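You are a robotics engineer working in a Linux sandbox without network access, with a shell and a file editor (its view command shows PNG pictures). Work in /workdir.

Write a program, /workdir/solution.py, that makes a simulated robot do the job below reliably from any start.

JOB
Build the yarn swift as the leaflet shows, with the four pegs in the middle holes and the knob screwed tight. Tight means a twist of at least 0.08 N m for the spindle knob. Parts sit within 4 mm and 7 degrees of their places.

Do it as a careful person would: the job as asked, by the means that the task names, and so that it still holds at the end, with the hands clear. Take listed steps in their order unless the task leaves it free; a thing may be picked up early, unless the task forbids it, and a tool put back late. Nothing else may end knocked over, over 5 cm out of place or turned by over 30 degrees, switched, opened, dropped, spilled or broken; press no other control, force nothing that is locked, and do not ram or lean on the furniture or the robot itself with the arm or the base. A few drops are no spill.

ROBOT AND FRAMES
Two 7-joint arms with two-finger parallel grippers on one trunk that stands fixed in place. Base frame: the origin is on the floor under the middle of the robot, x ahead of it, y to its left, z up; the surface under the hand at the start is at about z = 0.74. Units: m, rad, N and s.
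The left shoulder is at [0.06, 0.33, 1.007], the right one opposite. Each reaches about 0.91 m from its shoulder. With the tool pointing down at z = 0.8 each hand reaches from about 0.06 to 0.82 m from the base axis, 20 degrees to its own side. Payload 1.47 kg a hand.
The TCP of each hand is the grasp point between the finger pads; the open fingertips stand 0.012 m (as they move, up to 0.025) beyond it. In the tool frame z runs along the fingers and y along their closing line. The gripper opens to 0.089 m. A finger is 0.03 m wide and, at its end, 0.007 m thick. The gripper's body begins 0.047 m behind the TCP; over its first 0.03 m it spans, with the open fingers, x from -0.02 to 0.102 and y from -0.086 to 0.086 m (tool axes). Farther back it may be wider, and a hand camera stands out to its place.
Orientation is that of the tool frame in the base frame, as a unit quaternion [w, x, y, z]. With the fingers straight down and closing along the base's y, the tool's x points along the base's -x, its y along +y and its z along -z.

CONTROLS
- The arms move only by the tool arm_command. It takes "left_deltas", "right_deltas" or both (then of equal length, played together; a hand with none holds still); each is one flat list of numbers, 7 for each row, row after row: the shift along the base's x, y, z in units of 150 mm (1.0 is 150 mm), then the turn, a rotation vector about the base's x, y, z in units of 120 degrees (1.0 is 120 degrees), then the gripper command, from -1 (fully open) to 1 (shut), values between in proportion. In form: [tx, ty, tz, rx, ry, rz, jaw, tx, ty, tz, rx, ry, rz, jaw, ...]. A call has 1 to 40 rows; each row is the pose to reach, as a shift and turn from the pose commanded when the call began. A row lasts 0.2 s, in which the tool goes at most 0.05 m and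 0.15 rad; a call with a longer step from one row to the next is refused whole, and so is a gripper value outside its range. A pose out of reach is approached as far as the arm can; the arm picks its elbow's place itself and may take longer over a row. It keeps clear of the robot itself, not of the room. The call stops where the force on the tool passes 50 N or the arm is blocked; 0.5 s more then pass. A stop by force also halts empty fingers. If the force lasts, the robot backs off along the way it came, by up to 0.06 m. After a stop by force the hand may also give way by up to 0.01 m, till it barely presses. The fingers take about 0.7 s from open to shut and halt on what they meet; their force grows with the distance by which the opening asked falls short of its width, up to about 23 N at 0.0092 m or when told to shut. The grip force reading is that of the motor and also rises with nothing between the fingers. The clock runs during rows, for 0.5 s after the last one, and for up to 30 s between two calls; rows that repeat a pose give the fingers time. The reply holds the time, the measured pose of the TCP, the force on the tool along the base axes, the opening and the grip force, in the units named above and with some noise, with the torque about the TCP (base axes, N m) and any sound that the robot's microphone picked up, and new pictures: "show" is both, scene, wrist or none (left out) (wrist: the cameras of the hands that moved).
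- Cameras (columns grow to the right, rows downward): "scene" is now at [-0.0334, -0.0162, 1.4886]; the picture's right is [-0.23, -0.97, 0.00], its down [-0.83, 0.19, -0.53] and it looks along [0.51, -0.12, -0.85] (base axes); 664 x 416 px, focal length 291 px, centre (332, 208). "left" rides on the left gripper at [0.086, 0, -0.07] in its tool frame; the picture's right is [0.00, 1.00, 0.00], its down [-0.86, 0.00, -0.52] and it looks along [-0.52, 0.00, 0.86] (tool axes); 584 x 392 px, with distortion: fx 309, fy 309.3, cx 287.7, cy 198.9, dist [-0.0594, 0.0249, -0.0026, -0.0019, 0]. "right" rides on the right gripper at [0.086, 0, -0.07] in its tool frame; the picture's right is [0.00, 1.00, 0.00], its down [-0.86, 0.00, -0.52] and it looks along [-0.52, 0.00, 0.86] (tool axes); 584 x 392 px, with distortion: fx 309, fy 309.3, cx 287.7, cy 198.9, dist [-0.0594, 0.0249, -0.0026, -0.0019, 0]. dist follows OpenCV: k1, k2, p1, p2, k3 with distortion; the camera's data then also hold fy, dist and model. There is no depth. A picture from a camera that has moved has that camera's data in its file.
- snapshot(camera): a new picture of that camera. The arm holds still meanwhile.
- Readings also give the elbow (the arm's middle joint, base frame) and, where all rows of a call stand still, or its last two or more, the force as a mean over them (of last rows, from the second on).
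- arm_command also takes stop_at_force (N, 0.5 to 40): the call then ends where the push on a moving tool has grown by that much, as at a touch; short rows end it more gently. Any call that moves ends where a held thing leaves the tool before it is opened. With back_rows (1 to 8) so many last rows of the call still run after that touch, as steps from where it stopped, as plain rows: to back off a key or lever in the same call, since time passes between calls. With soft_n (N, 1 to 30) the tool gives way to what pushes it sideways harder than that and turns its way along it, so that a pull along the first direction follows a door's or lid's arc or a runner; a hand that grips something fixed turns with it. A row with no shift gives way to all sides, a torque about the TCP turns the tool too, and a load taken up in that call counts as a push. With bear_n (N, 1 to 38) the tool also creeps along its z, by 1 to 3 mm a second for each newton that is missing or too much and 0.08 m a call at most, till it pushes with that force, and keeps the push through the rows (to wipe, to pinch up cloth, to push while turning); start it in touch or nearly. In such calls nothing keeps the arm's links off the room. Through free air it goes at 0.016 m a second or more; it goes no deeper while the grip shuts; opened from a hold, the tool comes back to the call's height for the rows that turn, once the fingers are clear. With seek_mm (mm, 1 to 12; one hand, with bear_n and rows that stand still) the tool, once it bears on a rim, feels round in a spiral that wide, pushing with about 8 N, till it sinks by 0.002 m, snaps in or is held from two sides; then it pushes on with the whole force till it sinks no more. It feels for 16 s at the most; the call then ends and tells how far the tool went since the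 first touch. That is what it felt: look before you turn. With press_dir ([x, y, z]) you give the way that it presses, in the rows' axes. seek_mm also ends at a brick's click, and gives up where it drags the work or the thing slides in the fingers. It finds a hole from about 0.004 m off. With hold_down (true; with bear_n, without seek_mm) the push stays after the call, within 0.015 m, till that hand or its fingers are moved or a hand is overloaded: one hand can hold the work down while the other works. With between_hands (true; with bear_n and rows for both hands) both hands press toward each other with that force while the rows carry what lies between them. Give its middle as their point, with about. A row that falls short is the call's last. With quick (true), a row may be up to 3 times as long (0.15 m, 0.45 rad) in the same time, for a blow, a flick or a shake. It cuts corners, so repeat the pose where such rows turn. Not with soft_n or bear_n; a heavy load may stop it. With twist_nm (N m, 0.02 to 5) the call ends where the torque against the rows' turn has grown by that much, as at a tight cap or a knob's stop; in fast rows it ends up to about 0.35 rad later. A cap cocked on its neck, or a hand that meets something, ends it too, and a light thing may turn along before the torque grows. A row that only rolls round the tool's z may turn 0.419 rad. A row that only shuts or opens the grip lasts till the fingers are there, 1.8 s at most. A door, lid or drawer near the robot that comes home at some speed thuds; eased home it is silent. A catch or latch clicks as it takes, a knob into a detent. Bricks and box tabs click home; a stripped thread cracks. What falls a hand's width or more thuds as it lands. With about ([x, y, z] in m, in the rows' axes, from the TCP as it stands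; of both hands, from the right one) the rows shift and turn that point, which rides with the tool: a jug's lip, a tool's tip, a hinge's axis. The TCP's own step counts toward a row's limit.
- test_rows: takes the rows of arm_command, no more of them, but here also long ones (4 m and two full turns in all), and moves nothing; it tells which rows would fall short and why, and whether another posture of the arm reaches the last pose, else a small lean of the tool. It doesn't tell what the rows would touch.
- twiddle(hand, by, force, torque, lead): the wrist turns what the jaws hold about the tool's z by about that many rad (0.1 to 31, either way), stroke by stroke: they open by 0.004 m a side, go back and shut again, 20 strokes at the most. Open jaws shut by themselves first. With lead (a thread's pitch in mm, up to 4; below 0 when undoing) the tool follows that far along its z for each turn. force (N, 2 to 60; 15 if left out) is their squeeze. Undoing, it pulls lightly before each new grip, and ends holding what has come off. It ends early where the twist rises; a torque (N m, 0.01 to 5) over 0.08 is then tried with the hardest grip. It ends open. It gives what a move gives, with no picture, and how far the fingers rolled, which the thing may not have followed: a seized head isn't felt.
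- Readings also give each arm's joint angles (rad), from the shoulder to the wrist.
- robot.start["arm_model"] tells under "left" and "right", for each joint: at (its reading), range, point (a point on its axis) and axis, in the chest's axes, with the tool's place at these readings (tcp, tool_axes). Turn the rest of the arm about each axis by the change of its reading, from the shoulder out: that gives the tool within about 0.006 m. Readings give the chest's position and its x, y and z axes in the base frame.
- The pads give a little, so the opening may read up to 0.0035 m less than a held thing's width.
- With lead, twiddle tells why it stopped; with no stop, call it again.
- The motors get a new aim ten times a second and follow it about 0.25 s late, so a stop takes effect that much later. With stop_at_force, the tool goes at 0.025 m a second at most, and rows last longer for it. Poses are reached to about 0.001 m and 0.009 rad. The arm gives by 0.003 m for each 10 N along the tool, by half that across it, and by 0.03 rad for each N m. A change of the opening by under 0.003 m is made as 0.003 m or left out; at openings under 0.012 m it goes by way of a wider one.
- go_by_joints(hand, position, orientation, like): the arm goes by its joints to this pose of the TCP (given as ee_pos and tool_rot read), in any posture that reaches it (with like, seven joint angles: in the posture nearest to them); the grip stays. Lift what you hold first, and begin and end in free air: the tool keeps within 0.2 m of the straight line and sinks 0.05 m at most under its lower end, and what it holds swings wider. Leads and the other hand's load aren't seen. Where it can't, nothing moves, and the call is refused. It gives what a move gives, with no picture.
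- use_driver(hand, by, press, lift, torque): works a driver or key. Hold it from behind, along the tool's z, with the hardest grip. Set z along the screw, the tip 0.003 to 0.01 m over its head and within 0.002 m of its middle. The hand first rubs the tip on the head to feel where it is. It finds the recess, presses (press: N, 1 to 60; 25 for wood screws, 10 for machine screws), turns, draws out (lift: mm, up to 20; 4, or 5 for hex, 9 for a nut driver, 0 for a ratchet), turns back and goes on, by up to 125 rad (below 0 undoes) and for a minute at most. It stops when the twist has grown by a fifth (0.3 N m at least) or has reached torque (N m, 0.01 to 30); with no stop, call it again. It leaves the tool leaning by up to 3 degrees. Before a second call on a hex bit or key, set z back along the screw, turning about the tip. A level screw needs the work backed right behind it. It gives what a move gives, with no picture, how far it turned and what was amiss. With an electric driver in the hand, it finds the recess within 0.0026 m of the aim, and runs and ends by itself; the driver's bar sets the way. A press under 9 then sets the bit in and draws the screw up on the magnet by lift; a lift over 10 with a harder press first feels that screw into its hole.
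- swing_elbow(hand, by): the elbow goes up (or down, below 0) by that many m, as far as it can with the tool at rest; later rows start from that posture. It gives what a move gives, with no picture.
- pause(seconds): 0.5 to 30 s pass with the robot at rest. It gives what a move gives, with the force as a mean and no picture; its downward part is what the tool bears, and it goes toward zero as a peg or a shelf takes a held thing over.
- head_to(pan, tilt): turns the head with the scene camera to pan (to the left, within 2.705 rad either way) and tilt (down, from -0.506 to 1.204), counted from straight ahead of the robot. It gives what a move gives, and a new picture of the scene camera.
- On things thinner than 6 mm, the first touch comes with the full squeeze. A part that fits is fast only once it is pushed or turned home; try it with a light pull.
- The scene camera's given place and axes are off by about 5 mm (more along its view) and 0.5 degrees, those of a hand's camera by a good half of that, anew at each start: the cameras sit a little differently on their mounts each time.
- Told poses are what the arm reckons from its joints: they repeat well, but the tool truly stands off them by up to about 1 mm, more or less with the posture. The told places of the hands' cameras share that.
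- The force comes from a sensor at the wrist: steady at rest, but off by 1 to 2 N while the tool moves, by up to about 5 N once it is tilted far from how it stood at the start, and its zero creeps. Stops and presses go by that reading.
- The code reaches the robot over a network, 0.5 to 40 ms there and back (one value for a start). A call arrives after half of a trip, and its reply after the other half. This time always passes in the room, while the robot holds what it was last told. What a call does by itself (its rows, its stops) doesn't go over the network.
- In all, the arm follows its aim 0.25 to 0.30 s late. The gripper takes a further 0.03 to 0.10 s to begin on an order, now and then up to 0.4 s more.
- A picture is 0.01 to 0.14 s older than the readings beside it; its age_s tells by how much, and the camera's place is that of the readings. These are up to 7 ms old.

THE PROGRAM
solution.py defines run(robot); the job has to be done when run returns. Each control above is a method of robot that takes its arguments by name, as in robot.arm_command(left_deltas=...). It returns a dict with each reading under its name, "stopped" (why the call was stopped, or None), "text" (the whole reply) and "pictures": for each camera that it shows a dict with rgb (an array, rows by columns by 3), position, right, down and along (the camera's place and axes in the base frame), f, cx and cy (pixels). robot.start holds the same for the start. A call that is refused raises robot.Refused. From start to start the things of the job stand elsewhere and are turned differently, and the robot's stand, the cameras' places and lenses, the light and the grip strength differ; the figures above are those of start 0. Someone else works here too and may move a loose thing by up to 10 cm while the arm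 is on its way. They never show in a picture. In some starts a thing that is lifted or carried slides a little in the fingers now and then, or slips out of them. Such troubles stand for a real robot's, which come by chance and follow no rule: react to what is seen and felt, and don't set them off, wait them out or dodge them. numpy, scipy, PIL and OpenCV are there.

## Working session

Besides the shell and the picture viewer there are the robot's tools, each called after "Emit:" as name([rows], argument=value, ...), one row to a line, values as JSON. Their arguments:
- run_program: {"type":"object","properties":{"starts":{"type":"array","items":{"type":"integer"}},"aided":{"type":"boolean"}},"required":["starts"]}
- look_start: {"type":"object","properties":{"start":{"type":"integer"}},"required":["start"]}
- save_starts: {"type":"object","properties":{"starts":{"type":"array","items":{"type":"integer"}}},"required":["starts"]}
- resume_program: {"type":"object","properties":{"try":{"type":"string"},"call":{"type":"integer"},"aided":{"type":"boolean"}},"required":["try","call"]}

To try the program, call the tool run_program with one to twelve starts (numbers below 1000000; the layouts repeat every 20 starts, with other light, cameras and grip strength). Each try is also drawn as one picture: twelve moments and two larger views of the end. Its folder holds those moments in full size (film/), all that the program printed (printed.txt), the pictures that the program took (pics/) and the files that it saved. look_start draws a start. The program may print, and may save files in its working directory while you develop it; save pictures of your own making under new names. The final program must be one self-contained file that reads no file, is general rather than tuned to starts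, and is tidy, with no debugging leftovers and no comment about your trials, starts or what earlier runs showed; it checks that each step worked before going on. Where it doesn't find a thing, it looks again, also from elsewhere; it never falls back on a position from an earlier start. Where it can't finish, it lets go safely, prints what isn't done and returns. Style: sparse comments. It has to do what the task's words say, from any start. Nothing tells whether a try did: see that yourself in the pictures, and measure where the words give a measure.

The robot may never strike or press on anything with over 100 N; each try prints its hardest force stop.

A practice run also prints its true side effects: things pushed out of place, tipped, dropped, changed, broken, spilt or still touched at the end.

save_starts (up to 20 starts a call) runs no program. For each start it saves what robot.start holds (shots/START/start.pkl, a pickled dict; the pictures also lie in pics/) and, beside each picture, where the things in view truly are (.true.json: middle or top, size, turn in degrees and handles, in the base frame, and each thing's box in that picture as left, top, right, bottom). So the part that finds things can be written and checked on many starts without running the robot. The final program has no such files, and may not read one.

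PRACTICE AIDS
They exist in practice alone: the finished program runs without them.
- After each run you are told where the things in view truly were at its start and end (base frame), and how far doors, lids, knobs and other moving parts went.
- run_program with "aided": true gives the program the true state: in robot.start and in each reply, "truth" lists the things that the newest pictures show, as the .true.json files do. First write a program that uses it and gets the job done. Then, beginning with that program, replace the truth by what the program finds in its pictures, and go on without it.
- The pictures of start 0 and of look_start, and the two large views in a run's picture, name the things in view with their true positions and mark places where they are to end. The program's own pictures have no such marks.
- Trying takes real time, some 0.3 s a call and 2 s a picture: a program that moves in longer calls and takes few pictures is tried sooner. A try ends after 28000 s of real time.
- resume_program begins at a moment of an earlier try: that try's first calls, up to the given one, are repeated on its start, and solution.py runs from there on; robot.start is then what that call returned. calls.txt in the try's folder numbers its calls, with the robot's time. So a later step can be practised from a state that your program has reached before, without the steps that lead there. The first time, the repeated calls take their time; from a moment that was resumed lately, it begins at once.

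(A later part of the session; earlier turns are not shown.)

```bash
cd /workdir && cat src/g_*.py
```

```text
# ---------------------------------------------------------------- what is where

# height of the underside above the table, and turn from the spindle foot
SEATS = {'spindle foot': (0.0, 0.0), 'cross foot': (0.0, np.pi / 2), 'ring': (0.018, 0.0),
         'lower arm': (0.038, 0.0), 'upper arm': (0.038, np.pi / 2), 'knob': (0.055, 0.0)}
FEET, ARMS = ('spindle foot', 'cross foot'), ('lower arm', 'upper arm')
BARS = FEET + ARMS
# how far a fit may shift and turn things
LYING = (0.004, 0.004, 0.001, 0.003, 0.003, 0.03)
LEANING = (0.004, 0.004, 0.0015, 0.015, 0.015, 0.03)
UNSURE = (0.006, 0.006, 0.006, 0.01, 0.01, 0.01)
FALLEN = (0.01, 0.01, 0.01, 0.15, 0.15, 0.15)
SPINNING = (0.0004, 0.0004, 0.0002, 0.001, 0.001, 0.05)
LAP_PLAY = (0.0002, 0.0002, 0.0001, 0.001, 0.001, 0.012)
FINE, WIDE = (9, 6, 4, 2.5, 2, 2), (14, 9, 6, 4, 2.5, 2, 2)


def log(*words):
    pass


def seat_on(foot, name):
    height, turned = SEATS[name]
    return foot @ flat(0, 0, height, turned)


def peg_seats(lower, upper):
    return [arm @ pose([s * MIDDLE_HOLE, 0, ARM[2] - TENON]) for arm in (lower, upper) for s in (-1, 1)]


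def rack_seats(holder):
    return [holder @ pose([x * HOLDER_PITCH, y * HOLDER_PITCH, HOLDER[2] - TENON]) for x in (-0.5, 0.5) for y in (-0.5, 0.5)]


def nearest_turn(T, like, period):
    """T, turned about its own z by whole periods to come nearest to another pose."""
    miss = yaw_of(like) - yaw_of(T)
    return T @ flat(0, 0, 0, miss - wrap(miss, period))


def settle(bodies):
    """Sets bodies whose first about rests on the bare table exactly so; tells whether it does."""
    lead = bodies[0]
    T = on_table(lead.T)
    if lead.T[2, 2] < -0.85:
        T = upturned(lead.name, T)
    elif not lead.upright:
        T = on_side(lead.name, flat(*lead.middle[:2], TABLE, np.arctan2(lead.T[1, 2], lead.T[0, 2])))
    resting = np.linalg.norm(T[:3, 2] - lead.T[:3, 2]) < (0.06 if lead.name in ROUND else 0.03) and abs(T[2, 3] - lead.T[2, 3]) < 0.004
    if resting:
        carry(bodies, T @ inverse(lead.T))
    return resting


def attitudes(name, spot):
    """The ways a part may lie at a spot."""
    if name not in ROUND:
        return [spot]
    turns = {'peg': (0, np.pi), 'ring': np.arange(8) * np.pi / 8, 'knob': np.arange(16) * np.pi / 8}[name]
    return [spot] * (name != 'peg') + [on_side(name, spot @ flat(0, 0, 0, a)) for a in turns]


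def tipped(T, length, eye, rise):
    """A long, level spot with one end raised and the other lowered, each along its line of sight."""
    ends = apply(T, [[-length / 2, 0, 0], [length / 2, 0, 0]])
    ends += (eye - ends) * [[-rise], [rise]] / (eye[2] - T[2, 3])
    along = unit(ends[1] - ends[0])
    across = unit(np.cross(UP, along))
    return pose(ends.mean(0), np.c_[along, across, np.cross(along, across)])


class Scene:
    """The parts and their poses, kept up to date from pictures."""

    def __init__(self):
        self.parts = {name: part(name, flat(0.45, 0, TABLE)) for name in (*SEATS, 'holder')}
        self.pegs = [part('peg', T) for T in rack_seats(self.parts['holder'].T)]
        self.racked, self.built = list(self.pegs), []
        self.lost = [*self.parts.values(), *self.pegs]
        self.room = None

    def bodies(self, *without):
        return [body for body in [*self.parts.values(), *self.pegs] if body not in without and body not in self.lost]

    def company(self, body):
        """The bodies that go where this one goes."""
        if body in self.built:
            return list(self.built)
        if body in self.racked or body.name == 'holder':
            return [self.parts['holder'], *self.racked]
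        return [body]

    def lose(self, body):
        self.lost += [other for other in self.company(body) if other not in self.lost]

    def put(self, body, T):
        bodies = self.company(body)
        carry(bodies, T @ inverse(body.T))
        self.lost = [other for other in self.lost if other not in bodies]

    def seat(self, name):
        T = seat_on(self.parts['spindle foot'].T, name)
        if name == 'upper arm':
            T = flat(*T[:3, 3], yaw_of(self.parts['lower arm'].T) + np.pi / 2)
        return T

    def holes(self):
        return peg_seats(*(self.parts[name].T for name in ARMS))

    def vacant(self):
        return [k for k, T in enumerate(self.holes()) if all(apart(T, peg.T) > 0.01 for peg in self.pegs if peg in self.built)]

    def seats(self, body):
        """Where a loose part can go in the swift as it now stands."""
        names = [*SEATS, 'peg']
        earlier = names[:names.index(body.name)] if body.name in names else []
        if not earlier or any(self.parts[name] not in self.built for name in earlier):
            return []
        return [self.holes()[k] for k in self.vacant()] if body.name == 'peg' else [self.seat(body.name)]

    def survey(self, view):
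        """First guesses for all parts from a picture of the head camera."""
        for notched, plain in (FEET, ARMS):
            pair = [part(plain, T) for score, T in candidates(view, plain, count=2) if score > 0.7]
            for body in pair:
                fit([view], [Group([body], LYING)], reaches=(3, 2, 2))
            pair.sort(key=lambda body: -notch_shows(view, body))
            names = (plain,) if len(pair) == 1 and notch_shows(view, pair[0]) < 0.02 else (notched, plain)
            for name, body in zip(names, pair):
                self.put(self.parts[name], on_table(body.T))
        for name, least in (('holder', 0.5), ('ring', 0.6), ('knob', 0.6)):
            for score, T in candidates(view, name, self.bodies(), count=1):
                if score > least:
                    self.put(self.parts[name], T)

    def track(self, view, bodies, spread=LYING, starts=None, reaches=FINE, least=0.65, frame=None, joints=()):
        """Fits bodies that move as one, but for their joints; they keep their poses unless the picture bears a fit out."""
        before = [body.T for body in bodies]
        others, best = self.bodies(*bodies), (-1.0, before)
        spread = spread if view.mount.sure else np.maximum(spread, UNSURE)
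        for start in [before[0]] if starts is None else starts:
            for body, T in zip(bodies, before):
                body.T = start @ inverse(before[0]) @ T
            fit([view], [Group(bodies, spread, frame), *(Group(*joint) for joint in joints)], others, reaches)
            best = max(best, (agreement(view, bodies, others), [body.T for body in bodies]), key=lambda pair: pair[0])
            if best[0] > 0.92 and bodies[0].name not in ROUND:
                break
        log('track', view, bodies, others, best)
        for body, T in zip(bodies, best[1] if best[0] >= least else before):
            body.T = T
        return best[0] if best[0] >= least else 0.0

    def guesses(self, view, body, near, z=TABLE, period=np.pi):
        """Spots where the picture shows the part's colour and outline, and no other known part is."""
        others = self.bodies(*self.company(body))
        found = candidates(view, body.name, others if body.name == 'peg' else (), near, 0.2, z)
        spots = [nearest_turn(T, body.T, np.pi / 2 if body.name == 'holder' else period) for _, T in found
                 if not any(np.linalg.norm(T[:3, 3] - other.T[:3, 3]) < 0.015 for other in others)]
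        return [T @ pose([along, 0, 0]) for along in ((0, 0.012, -0.012) if body.name in BARS else (0,)) for T in spots]

    def spot(self, view, body, near=None):
        """Finds a part in a picture: where it was, else by its colour and outline nearby. Tells how well it fits."""
        if body in self.built:
            return self.spot_swift(view, near)
        bodies = self.company(body)
        lead, spread = bodies[0], LYING if settle(bodies) else LEANING
        score = self.track(view, bodies, spread, least=0.75)
        if not score:
            spots = self.guesses(view, lead, lead.middle if near is None else near)
            score = self.track(view, bodies, spread, [lead.T] + [T for spot in spots for T in attitudes(lead.name, spot)], WIDE)
        if score:
            self.put(lead, lead.T if view.mount.sure else on_table(lead.T))
        return score

    def search(self, view, body, near):
        """Finds a lost part, which may also be at its seat, or lean or lie on other things."""
        if body in self.built or body.name == 'holder' or not view.mount.sure:
            return self.spot(view, body, near)
        last = body.T
        if self.seats(body) and self.spot(view, self.built[0]):
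            for seat in self.seats(body):
                body.T = seat
                if self.seated(view, body, seat):
                    self.put(body, body.T)
                    self.built.append(body)
                    return True
        body.T = on_table(last)
        score = self.spot(view, body, near)
        if score < 0.85:
            starts = [last] + self.seats(body)
            for height in (0.01, 0.025, 0.05):
                starts += [tipped(T, LOOKS[body.name][1], view.T[:3, 3], rise * height)
                           for T in self.guesses(view, body, near, np.pi, TABLE + height)
                           for rise in ((0, 1, -1) if body.name in BARS else (0,))]
            if self.track(view, [body], FALLEN, starts, WIDE, max(score + 0.05, 0.7)):
                self.put(body, body.T)
        return body not in self.lost

    def joints(self, bodies):
        """What can turn within the swift: each bar a little in its lap joint, and the arms on the spindle."""
        pegs = [body for body in bodies if body.name == 'peg']
        bars = [[bar] + [peg for peg in pegs if bar.name in ARMS and abs(apply(inverse(bar.T), peg.T[:3, 3])[1]) < 0.02]
                for bar in bodies if bar.name in BARS]
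        top = [body for body in bodies if body.name in ARMS] + pegs
        return [(bar, LAP_PLAY) for bar in bars] + [(top, SPINNING)] * (0 < len(top) < len(bodies))

    def spot_swift(self, view, near=None):
        """Finds what is built; its arms may have turned on the feet."""
        settle(self.built)
        top = [body for body in self.built if body.name in (*ARMS, 'peg')]
        base = [body for body in self.built if body not in top]
        if not self.track(view, self.built, least=0.75, joints=self.joints(self.built)):
            seen, rest = (top, base) if top else (base, [])
            lead, before, joints = seen[0], seen[0].T, self.joints(seen)
            starts = [before @ flat(0, 0, 0, a) for a in (0, -0.08, 0.08, -0.16, 0.16, -0.27, -0.4, -0.55, 0.3, 0.5)]
            found = self.track(view, seen, starts=starts, reaches=WIDE, least=0.65, joints=joints)
            if not found:
                period = np.pi / sum(body.name in BARS for body in seen)
                starts = self.guesses(view, lead, before[:3, 3] if near is None else near, before[2, 3], period)
                found = self.track(view, seen, starts=[before] + starts, reaches=WIDE, least=0.6, joints=joints)
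            if not found:
                return False
            if rest:
                carry(rest, pose(lead.T[:3, 3] - before[:3, 3]))
                turned = yaw_of(lead.T) - yaw_of(before)
                starts = [rest[0].T @ flat(0, 0, 0, a) for a in (turned, 0, turned / 2, turned - 0.12, turned + 0.12)]
                carry(rest, starts[0] @ inverse(rest[0].T))
                self.lost = [body for body in self.lost if body not in self.built]
                self.track(view, rest, SPINNING, starts, least=0.55, joints=self.joints(rest))
        self.put(self.built[0], self.built[0].T)
        return True

    def glance(self, view, *without):
        """Brings the loose parts that a picture shows up to date."""
        for body in self.parts.values():
            if body not in [*self.built, *self.lost, *without] and view.inside(view.project(body.T[:3, 3]), 30):
                self.spot(view, body)

    def spot_load(self, view, hand):
        """Fits the held part, which may have slid down and swung between the pads."""
        body = hand.held
        pads = downward(*apply(hand.T, [0, 0, finger_reach(hand.opening) - 0.008]), yaw_of(hand.T))
        before = body.T = view.told @ hand.taken
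        score = self.track(view, [body], (0.0007, 0.001, 0.0005, 0.012, 0.008, 0.008), least=0.45, frame=pads)
        shifted_by = np.linalg.norm(((body.T - before)[:3, 3] @ pads[:3, :3])[::2])
        if score < 0.72 or shifted_by > 0.0012:
            # a peg hangs straight, and its dark top shows too little to tell a swing from a slide
            swings, play = ((0,), 0.004) if body.name == 'peg' else ((0, 0.1, -0.1, 0.22, -0.22), 0.06)
            starts = [pads @ pose([0, 0, z], turn([0, swing, 0])) @ inverse(pads) @ before for swing in swings for z in (0, 0.004, 0.008)]
            least = max(score - 0.03 if shifted_by > 0.0012 else score + 0.1, 0.6)
            slid = self.track(view, [body], (0.0004, 0.001, 0.003, 0.012, play, 0.008), starts, WIDE, least, pads)
            if slid:
                score, hand.taken = slid, inverse(view.told) @ body.T
        hand.hold = inverse(hand.T) @ body.T
        log('hold', body.name, score, hand.hold[:3, 3] * 1000, np.degrees(turn_vector((inverse(before) @ body.T)[:3, :3])), shifted_by * 1000)
        return score

    def seated(self, view, body, seat):
        """Whether the picture shows the part at its seat; the knob may still be high on its thread."""
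        if not self.track(view, [body], (0.002, 0.002, 0.003, 0.02, 0.02, 0.03), least=0.55):
            return False
        miss = inverse(seat) @ body.T
        log('seated', body.name, miss[:3, 3] * 1000, np.degrees(lean_of(miss)), np.degrees(wrap(yaw_of(miss), np.pi)))
        askew = body.name in BARS and abs(wrap(yaw_of(miss), np.pi)) > 0.09
        highest = 0.003 + THREAD * (body.name == 'knob')
        return np.hypot(*miss[:2, 3]) < 0.003 and -0.004 < miss[2, 3] < highest and lean_of(miss) < 0.09 and not askew
```

```bash
cd /workdir && cat src/h_*.py
```

```text
# ---------------------------------------------------------------- planning

# width between the fingers, and how high on the part the fingertips are set
GRIPS = {'spindle foot': (0.036, 0.003), 'cross foot': (0.036, 0.003), 'lower arm': (0.030, 0.003),
         'upper arm': (0.030, 0.003), 'ring': (0.046, 0.004), 'knob': (0.030, 0.005), 'peg': (0.015, 0.058)}
JAW_PLAY = 0.014
Plan = namedtuple('Plan', 'cost hand hold grasp goal place')


def holds(name):
    """Ways to hold an upright part: (cost, the part's pose in the tool frame)."""
    width, height = GRIPS[name]
    tips = pose([0, 0, -finger_reach(width)])
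    if name in BARS:
        return [(cost + 0.5 * (side < 0), inverse(downward(side * x * np.cos(yaw), 0, height, yaw) @ tips))
                for x, cost in ((0.039, 0.0), (0.062, 0.8), (0.09, 1.5)) for side in (1, -1) for yaw in (0, np.pi)]
    return [(lean * 2, inverse(downward(0, 0, height, 0) @ pose([0, 0, 0], turn([0, -lean, 0])) @ tips))
            for lean in ((0.0, 0.25, 0.5) if name == 'peg' else (0.0,))]


def spins(T, name):
    """The poses that are the same as T for this part."""
    count = 2 if name in BARS else 24
    return [T @ flat(0, 0, 0, 2 * np.pi * k / count) for k in range(count)]


def least_along(field, x, y, yaw, half):
    """The least value of a map along each of many lines."""
    t = np.linspace(-half, half, 15)[:, None]
    return field[cell_of(np.dstack([x + t * np.cos(yaw), y + t * np.sin(yaw)]))].min(0)


class Planner:
    def __init__(self, scene, hands):
        self.scene, self.hands = scene, hands

    def gap(self, hand, poses, opening):
        """The least distance of the gripper and its load from everything, over these poses."""
        points = gripper_points(opening)
        if hand.held:
            points = np.vstack([points, apply(hand.hold, underside(hand.held))])
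        points = np.vstack([apply(T, points) for T in poses])
        return min(self.scene.room.gaps(points, self.scene.bodies(hand.held)).min(), points[:, 2].min() - TABLE)

    def route(self, hand, target):
        """The clearance and the corners of the best way; loads are carried low, empty hands go high."""
        lowest = min(hand.T[2, 3], target[2, 3], 1.1)
        ways = [(z, back) for back in (0.0, 0.1, 0.2) for z in np.arange(lowest, 1.11, 0.015)]
        if not hand.held and apart(hand.T, target) > 0.03:
            ways.sort(key=lambda way: max(TABLE + 0.17 - way[0], 0))
        routes = []
        for z, back in ways:
            stops = [at_height(T, max(z, T[2, 3])) for T in (hand.T, target)]
            if back:
                stops[1:1] = [shifted(T, [np.clip(0.3 - T[0, 3], -back, 0), 0, 0]) for T in stops]
            poses = stops[:1] + [T for a, b in zip(stops, stops[1:]) for T in hand.line(a, b, 0.012)]
            slack = min(hand.slack(T) for T in poses) - min(0, hand.slack(hand.T), hand.slack(target))
            routes.append((min(self.gap(hand, poses, hand.opening), 0.025 + 3 * slack), stops))
            if routes[-1][0] >= 0.02:
                break
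        return max(routes, key=lambda route: route[0])

    def viewpoint(self, hands, place, yaw=None, height=0.19):
        """A hand, and a pose from which its camera sees a place well."""
        options = []
        for hand in hands:
            for turned in np.arange(0, 2 * np.pi, np.pi / 8) + (yaw or 0):
                for lean in (0.0, 0.3):
                    for ahead in (0.0, 0.04, -0.04, -0.1):
                        T = downward(*place[:2], TABLE + height, turned) @ pose([0, 0, 0], turn([0, lean, 0])) @ pose([ahead, 0, 0])
                        wish = abs(hand.wrist(T)) * 0.02 if yaw is None else abs(wrap(turned - yaw)) * 0.2
                        cost = wish + lean + abs(ahead) - 10 * min(hand.slack(T), 0.02) + 0.1 * apart(T, hand.T)
                        options.append((cost, hand, T))
        for _, hand, T in sorted(options, key=lambda option: option[0]):
            if hand.slack(T) > 0 and self.gap(hand, [T], 0.089) > 0.025:
                return hand, T
        return None

    def rate(self, hand, poses, body):
        """The cost of each tool pose for holding a part."""
        outline = gripper_points(GRIPS[body.name][0] + JAW_PLAY)
        points = np.array([apply(T, outline) for T in poses])
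        gaps = self.scene.room.gaps(points, self.scene.bodies(body)).min(1)
        slack = np.array([min(hand.slack(T), hand.slack(shifted(T, UP * 0.09))) for T in poses])
        cost = (30 * np.maximum(0.02 - gaps, 0) + 150 * np.maximum(0.008 - gaps, 0) + 12 * np.maximum(0.05 - slack, 0)
                + 0.03 * np.abs([hand.wrist(T) for T in poses]))
        return np.where((gaps > 0.002) & (slack > 0) & (points[..., 2].min(1) > TABLE), cost, np.inf)

    def is_free(self, body, goal, support):
        return self.scene.room.gaps(apply(goal, underside(body)), self.scene.bodies(body, *support)).min() > 0.004

    def transfer(self, body, goals, support=()):
        """The best plan for taking a part to one of the goals, or None."""
        free = [(k, T) for k, goal in enumerate(goals) if self.is_free(body, goal, support) for T in spins(goal, body.name)]
        starts = [body.T] if body.name in BARS else spins(body.T, body.name)
        best = None
        for hand in self.hands if free else ():
            for cost, hold in holds(body.name):
                if best and cost >= best.cost:
                    continue
                a = self.rate(hand, [T @ inverse(hold) for T in starts], body)
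                b = self.rate(hand, [T @ inverse(hold) for _, T in free], body)
                total = cost + a.min() + b.min()
                if total < (best.cost if best else np.inf):
                    k, place = free[b.argmin()]
                    grasp = starts[a.argmin()] @ inverse(hold)
                    best = Plan(total, hand, inverse(grasp) @ body.T, grasp, k, place @ inverse(starts[a.argmin()]) @ body.T)
        return best

    def cost(self, body, goals, support=()):
        plan = self.transfer(body, goals, support)
        return plan.cost if plan else 20

    def rehearse(self, site, aside):
        """Goes through the whole job in thought; gives its cost, and the moves that come before the building."""
        scene, foot = self.scene, self.scene.parts['spindle foot']
        before = [(body, body.T) for body in scene.bodies()]
        total, moves, placed = 0.0, [], [foot]
        for body in aside:
            plan = self.transfer(body, self.clearings(body, site, 3))
            total += plan.cost if plan else np.inf
            if plan:
                body.T = plan.place
                moves.append((body, plan.place))
        if site is not foot.T:
            total += self.cost(foot, [site])
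            foot.T = site
            moves.append((foot, site))
        steps = [(scene.parts[name], seat_on(site, name)) for name in list(SEATS)[1:]]
        for body, goal in steps + list(zip(scene.pegs, peg_seats(*(seat_on(site, name) for name in ARMS)))):
            total += self.cost(body, [goal], placed)
            body.T = goal
            placed.append(body)
        for body, T in before:
            body.T = T
        return total, moves

    def sites(self):
        """Places to build at, as (cost for being cramped, pose of the spindle foot, loose parts to set aside first)."""
        scene, room = self.scene, self.scene.room
        foot, loose = scene.parts['spindle foot'], [scene.parts[name] for name in list(SEATS)[1:]]
        x, y, yaw = (np.r_[now, a.ravel()] for now, a in zip((*foot.T[:2, 3], yaw_of(foot.T)), np.meshgrid(
            np.arange(0.25, 0.68, 0.01), np.arange(-0.3, 0.35, 0.01), np.arange(0, np.pi, np.pi / 18))))

        def along(field, half, turns):
            return np.min([np.ones(len(x))] + [least_along(field, x, y, yaw + a, half) for a in turns], 0)

        # a loose part is in the way only of the bars that are laid before it
        feet_gaps, arm_gaps = {}, {}
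        for body in loose:
            field, earlier = room.gap_map([body]), list(SEATS)[:list(SEATS).index(body.name)]
            feet_gaps[body] = along(field, 0.1, [SEATS[name][1] for name in FEET if name in earlier])
            arm_gaps[body] = along(field, 0.15, [SEATS[name][1] for name in ARMS if name in earlier])
        fixed = scene.bodies(foot, *loose)
        low, tall, both = np.minimum(room.gap_map(fixed), room.to_edge), room.gap_map(fixed, 0.038), (0, np.pi / 2)
        feet_gaps[foot], arm_gaps[foot] = along(low, 0.1, both), along(tall, 0.15, both)
        creep = along(tall, 0.15, [a - b for a in both for b in (0.2, 0.4)]) - 0.018
        sweep = tall[cell_of(np.stack([x, y], 1))] - 0.16
        reach = [np.hypot(x - hand.shoulder[0], y - hand.shoulder[1]) for hand in self.hands]
        basic = (25 * np.maximum(0.025 - creep, 0) + 5 * np.maximum(0.02 - sweep, 0) + 10 * np.maximum(reach[0] - 0.58, 0)
                 + 10 * np.maximum(reach[1] - 0.52, 0) + 0.3 * np.hypot(x - x[0], y - y[0]) + 0.7 * (np.arange(len(x)) > 0))
        sites = []
        for aside in (choice for count in range(4) for choice in combinations(loose, count)):
            feet, arms = (np.min([gaps[body] for body in gaps if body not in aside], 0) - 0.02 for gaps in (feet_gaps, arm_gaps))
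            cost = basic + 40 * np.maximum(0.035 - feet, 0) + 25 * np.maximum(0.04 - arms, 0) + sum(0.8 + 0.5 * (body.name in BARS) for body in aside)
            cost[np.minimum(feet, arms) < 0.008] = np.inf
            for _ in range(5):
                k = cost.argmin()
                sites.append((cost[k], flat(x[k], y[k], TABLE, yaw[k]) if k else foot.T, aside))
                cost[(np.hypot(x - x[k], y - y[k]) < 0.025) & (np.abs(wrap(yaw - yaw[k], np.pi)) < 0.3)] = np.inf
        return sorted((site for site in sites if np.isfinite(site[0])), key=lambda site: site[0])

    def preparations(self):
        """The moves, as (part, pose), that leave the spindle foot at a good place with room round it."""
        options = [(np.inf, [])]
        for count, (cost, site, aside) in enumerate(self.sites()[:30]):
            best = cheapest(options)[0]
            if cost + 1.5 > best or count > 7 and best < 20:
                break
            total, moves = self.rehearse(site, aside)
            options.append((cost + total, moves))
            log('site', site[:2, 3] * 1000, np.degrees(yaw_of(site)), [b.name for b in aside], len(moves), cost, cost + total)
        return cheapest(options)[1]

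    def clearings(self, body, site, count):
        """Poses on the open table for a part, near to it and out of the way of a swift at the site."""
        scene = self.scene
        x, y, yaw = (a.ravel() for a in np.meshgrid(np.arange(0.2, 0.7, 0.02), np.arange(-0.4, 0.5, 0.02), np.arange(0, np.pi, np.pi / 12)))
        swift = [] if body.name == 'spindle foot' else [part(name, seat_on(site, name)) for name in ARMS]
        field = np.minimum(scene.room.gap_map(scene.bodies(body) + swift), scene.room.to_edge + 0.02)
        if body.name == 'peg':
            field = np.minimum(field, np.hypot(GRID_X - site[0, 3], GRID_Y - site[1, 3]) - 0.16)
        _, length, width, _ = LOOKS[body.name]
        gap = least_along(field, x, y, yaw, (length - width) / 2 * (body.name in BARS)) - GRIPS[body.name][0] / 2
        cost = 30 * np.maximum(0.045 - gap, 0) + np.hypot(x - body.T[0, 3], y - body.T[1, 3]) + np.hypot(x - site[0, 3], y - site[1, 3])
        cost[(gap < 0.01) | (least_along(scene.room.to_edge, x, y, yaw, length / 2) < 0.01)] = np.inf
        poses = []
        while len(poses) < count and np.isfinite(cost[k := cost.argmin()]):
            poses.append(flat(x[k], y[k], TABLE, yaw[k]))
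            cost[np.hypot(x - x[k], y - y[k]) < 0.04] = np.inf
        return poses

    def unloading(self, hand):
        """Where the hand can put its load on the table, or None."""
        body = hand.held
        options = [(self.rate(hand, [T @ inverse(hand.hold)], body)[0] + apart(T, body.T), T)
                   for goal in self.clearings(body, self.scene.parts['spindle foot'].T, 12) for T in spins(goal, body.name)]
        return cheapest([(np.inf, None)] + options)[1]

    def way_clearing(self, body, goals):
        """A loose part, perhaps the body itself, and where to put it so that the body can be taken to a goal."""
        scene, options = self.scene, [(20, None, None)]
        for other in scene.bodies(*scene.built, *scene.company(scene.parts['holder'])):
            before = other.T
            for T in self.clearings(other, scene.parts['spindle foot'].T, 10 if other is body else 3):
                first, other.T = self.cost(other, [T]), T
                options.append((first + self.cost(body, goals, scene.built), other, T))
                other.T = before
        return cheapest(options)[1:]
```

```bash
cd /workdir && sed -n 1,260p src/i_*.py
```

```text
# ---------------------------------------------------------------- the job

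PITCH, PRESS, TIGHT, STROKE = 0.00125, 9.0, 0.08, 1.9


class Trouble(Exception):
    """A step didn't go as planned and has to be looked at anew."""


class Job:
    def __init__(self, robot):
        self.robot = robot
        self.hands = [Hand(robot, side) for side in ('left', 'right')]
        self.scene = Scene()
        self.planner = Planner(self.scene, self.hands)
        self.head = Mount()
        self.tight = self.checked = False

    # ------------------------------------------------------------ moving about

    def wake(self):
        """Draws both hands back from the start, before anything is known of the table."""
        for hand in self.hands:
            back = np.array([0.34, hand.sign * max(0.36, abs(hand.T[1, 3]) - 0.15), 1.05]) - hand.T[:3, 3]
            count = int(np.linalg.norm(back) / 0.04) + 1
            hand.follow([shifted(hand.T, back * k / count) for k in range(1, count + 1)])
            hand.straighten(hand.rest)

    def travel(self, hand, target):
        """Up, across and down to the target, with the other hand out of the way."""
        if target is not hand.rest:
            self.park(self.hands[hand is self.hands[0]])
        gap, stops = self.planner.route(hand, target)
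        if gap < 0.003 and target is not hand.rest:
            raise Trouble(f'no free way for the {hand.side} arm')
        poses = hand.line(hand.T, stops[0], 0.025) if stops[0][2, 3] > hand.T[2, 3] + 0.001 else []
        for a, b in zip(stops, stops[1:]):
            poses += poses[-1:] + hand.line(a, b, 0.035)
        if stops[-1][2, 3] > target[2, 3] + 0.001:
            poses += poses[-1:] + hand.line(stops[-1], target, 0.02)
        stopped = hand.follow(poses + poses[-1:])
        self.check_hold(hand)
        if stopped or np.abs(hand.T - target).max() > 0.04 or np.linalg.norm(hand.T[:3, 3] - target[:3, 3]) > 0.008:
            if not stopped and target is not hand.rest:
                hand.missed.append(target)
            raise Trouble(f"the {hand.side} arm didn't get there")

    def park(self, hand):
        if apart(hand.T, hand.rest) > 0.02:
            self.travel(hand, hand.rest)
        if not hand.held and hand.twisted():
            hand.straighten(hand.rest)

    # ------------------------------------------------------------ looking

    def overview(self):
        for hand in self.hands if self.scene.room else ():
            self.park(hand)
        return View(self.robot.head_to(pan=0.0, tilt=1.0)['pictures']['scene'], self.head)

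    def map_room(self):
        """Maps the free space anew, with the head camera set true by the parts whose places are known."""
        view, bodies = self.overview(), self.scene.bodies()
        fit([view], [Group(bodies, np.zeros(6))], reaches=(5, 4, 3, 2, 2), with_mount=True)
        log('head', self.head.T[:3, 3] * 1000, np.degrees(turn_vector(self.head.T[:3, :3])))
        self.scene.room, self.head.sure = Room(view, bodies), True

    def look_at(self, place, hands=None, yaw=None, height=0.19):
        found = self.planner.viewpoint(hands or self.hands, place, yaw, height)
        if not found:
            raise Trouble('no hand can look there')
        self.travel(*found)
        return found[0].look()

    def see(self, body):
        """Looks at a part that ought to lie on the table; tells whether it is where it was thought to be."""
        before, view = body.T, self.look_at(body.T[:3, 3])
        if not self.scene.spot(view, body):
            self.scene.lose(body)
            raise Trouble(f'the {body.name} is not where it was')
        self.scene.glance(view, body)
        return apart(before, body.T) < 0.012

    def survey(self):
        self.wake()
        view = self.overview()
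        self.scene.survey(view)
        self.scene.room = Room(view, self.scene.bodies())

    def calibrate(self, hand):
        """Fits the camera's true place on the hand from views of one bar from several sides."""
        scene = self.scene
        bars = [scene.parts[name] for name in BARS[1:] if scene.parts[name] not in scene.lost]
        if not bars:
            return self.find(scene.parts['cross foot'])
        body = min(bars, key=lambda bar: abs(np.hypot(*(bar.T[:2, 3] - hand.shoulder[:2])) - 0.4) + 0.1 * (bar.name in FEET))
        views, places = [], []
        for wrist, height in ((-1.9, 0.19), (-0.3, 0.15), (1.5, 0.17)):
            views.append(self.look_at(body.T[:3, 3], [hand], hand.bearing(body.T) + np.pi + wrist, height))
            if not scene.spot(views[-1], body):
                scene.lose(body)
                raise Trouble(f'the {body.name} is not where it was')
            places.append(body.T[:3, 3])
        body.T = pose(np.mean(places, 0), body.T[:3, :3])
        fit(views, [Group([body], (0.004, 0.004, 0, 0, 0, 0.03))], scene.bodies(body), (20, 16, 12, 8, 6, 4, 2.5, 2, 2), True)
        scores = [agreement(view, [body], scene.bodies(body)) for view in views]
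        log('cal', hand.mount.T[:3, 3] * 1000, np.degrees(turn_vector(hand.mount.T[:3, :3])), np.array(scores))
        if min(scores) < 0.65:
            hand.mount.T, body.T = np.eye(4), pose(places[-1], body.T[:3, :3])
            raise Trouble(f"the {hand.side} camera's views don't agree")
        hand.mount.sure = True
        for view in views:
            scene.glance(view, body)

    def find(self, body):
        """Looks for a part: where it was last, where the head camera suspects it, then all over the table."""
        scene = self.scene
        lead = scene.company(body)[0]

        def places():
            yield lead.T[:3, 3]
            for _, T in candidates(self.overview(), lead.name, scene.bodies(), count=5):
                if scene.room.to_edge[cell_of(T[:3, 3])] > 0:
                    yield T[:3, 3]
            yield from scene.room.tour()

        for place in places():
            for yaw in (None, np.pi / 2):
                with suppress(Trouble):
                    view = self.look_at(place, yaw=yaw, height=0.24)
                    scene.glance(view)
                    if scene.search(view, lead, place):
                        return self.map_room()
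        raise Trouble(f"the {lead.name} can't be found")

    # ------------------------------------------------------------ handling

    def check_hold(self, hand):
        body = hand.held
        if body and hand.opening < GRIPS[body.name][0] - 0.006:
            hand.held = None
            self.scene.lose(body)
            raise Trouble(f'the {body.name} slipped out of the fingers')

    def reach_for(self, hand, body, hold):
        """Sets the open fingers round a part, looking on the way; False if it has to be planned anew."""
        scene = self.scene
        hand.grip(GRIPS[body.name][0] + JAW_PLAY)
        grasp = body.T @ inverse(hold)
        heights = [z for z in (0.16, 0.12, 0.09) if hand.slack(shifted(grasp, UP * z)) > 0.005]
        for height in heights[:1] + [0.05]:
            planned = body.T
            self.travel(hand, shifted(grasp, UP * height))
            view = hand.look()
            if not scene.spot(view, body):
                if height < 0.1 and heights:
                    return False
                scene.lose(body)
                raise Trouble(f'the {body.name} is not where it was')
            if height > 0.1:
                scene.glance(view, *scene.company(body))
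            if apart(planned, body.T) > 0.006 or np.abs(planned - body.T).max() > 0.08:
                return False
            grasp = body.T @ inverse(hold)
        if self.planner.rate(hand, [grasp], body)[0] == np.inf:
            return False
        hand.move(at_height(grasp, hand.T[2, 3]), shifted(grasp, UP * 0.035), step=0.015, rest=0)
        if hand.move(grasp, step=0.004, stop_at_force=4):
            raise Trouble(f'the fingers met something at the {body.name}')
        return bool(scene.track(hand.look(), scene.company(body), (0.001, 0.001, 0.0005, 0.002, 0.002, 0.01), least=0.5))

    def pick(self, body, goals):
        """Takes a part up so that it can be put at one of the goals."""
        scene = self.scene
        for _ in range(5):
            plan = self.planner.transfer(body, goals, scene.built)
            if not plan:
                raise Trouble(f'no way to take the {body.name}')
            hand = plan.hand
            log('plan', body.name, plan.cost, hand.side, plan.grasp[:3, 3], yaw_of(plan.grasp), lean_of(plan.grasp))
            if hand.twisted():
                self.park(hand)
            if self.reach_for(hand, body, plan.hold):
                break
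        else:
            scene.lose(body)
            raise Trouble(f"can't get at the {body.name}")
        hand.grip(0)
        if abs(hand.opening - GRIPS[body.name][0] + 0.001) > 0.004:
            scene.lose(body)
            raise Trouble(f"the fingers didn't shut on the {body.name}")
        hand.held, hand.hold = body, inverse(hand.T) @ body.T
        hand.hold[1, 3] = plan.hold[1, 3]
        hand.taken = inverse(hand.view.told) @ hand.T @ hand.hold
        if body in scene.racked:
            scene.racked.remove(body)
        hand.move(shifted(hand.T, UP * 0.025), step=0.005)
        self.check_hold(hand)
        scene.spot_load(hand.look(), hand)
        return plan

    def release(self, hand):
        """Opens the fingers a little and draws them up."""
        body, hand.held = hand.held, None
        if hand.jaw == 1:
            hand.grip((GRIPS[body.name][0] if body else hand.opening) + JAW_PLAY)
        hand.move(shifted(hand.T, UP * 0.035), step=0.007, rest=0)

    def set_down(self, hand, goal):
        """Puts the held part on the table."""
        self.travel(hand, shifted(goal @ inverse(hand.hold), UP * 0.03))
        self.scene.spot_load(hand.look(), hand)
        target = goal @ inverse(hand.hold)
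        hand.move(at_height(target, hand.T[2, 3]), shifted(target, UP * 0.02), step=0.006, rest=0)
        hand.move(shifted(target, -UP * 0.005), step=0.002, rest=0, stop_at_force=3)
        self.check_hold(hand)
        self.release(hand)

    def move_over(self, body, goal):
        """Takes a loose part to another place on the table."""
        plan = self.pick(body, [goal])
        self.set_down(plan.hand, plan.place)
        self.see(body)

    def make_way(self, body, goals):
        """Sets a loose part elsewhere if the body can't be taken to any of its goals as things lie."""
        if not self.planner.transfer(body, goals, self.scene.built):
            other, clearing = self.planner.way_clearing(body, goals)
            if other:
                self.move_over(other, clearing)

    def line_up(self, hand, goal, support, height):
        """Brings the held part to a height over its seat, seeing both in one picture; gives the tool's pose at the seat."""
        scene = self.scene
        for _ in range(5):
            view = hand.look()
            self.check_hold(hand)
            if not scene.spot_load(view, hand):
                raise Trouble(f"the {hand.held.name} can't be made out between the fingers")
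            if not scene.spot(view, support):
                self.travel(hand, at_height(hand.T, max(hand.T[2, 3], TABLE + 0.2)))
                if not scene.spot(hand.look(), support):
                    scene.lose(support)
                    raise Trouble(f'the {support.name} is not where it was')
            target = goal() @ inverse(hand.hold)
            miss = hand.held.T[:3, 3] - goal()[:3, 3] - UP * height
            log('miss', miss * 1000, np.degrees(turn_vector(hand.held.T[:3, :3] @ goal()[:3, :3].T)))
            if np.hypot(*miss[:2]) > 0.008:
                if not self.planner.is_free(hand.held, goal(), scene.company(support)):
                    raise Trouble(f'there is no room for the {hand.held.name}')
                self.travel(hand, shifted(target, UP * (height + 0.03)))
                continue
            hand.move(at_height(target, hand.T[2, 3]), shifted(target, UP * height), step=0.006)
            if np.abs(miss).max() < 0.0015 and np.abs(hand.held.T - shifted(goal(), UP * height)).max() < 0.02:
                break
        return target

    def lower(self, hand, goal, support, height):
        """Lowers the held part from a height onto its seat, or the knob onto the thread."""
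```

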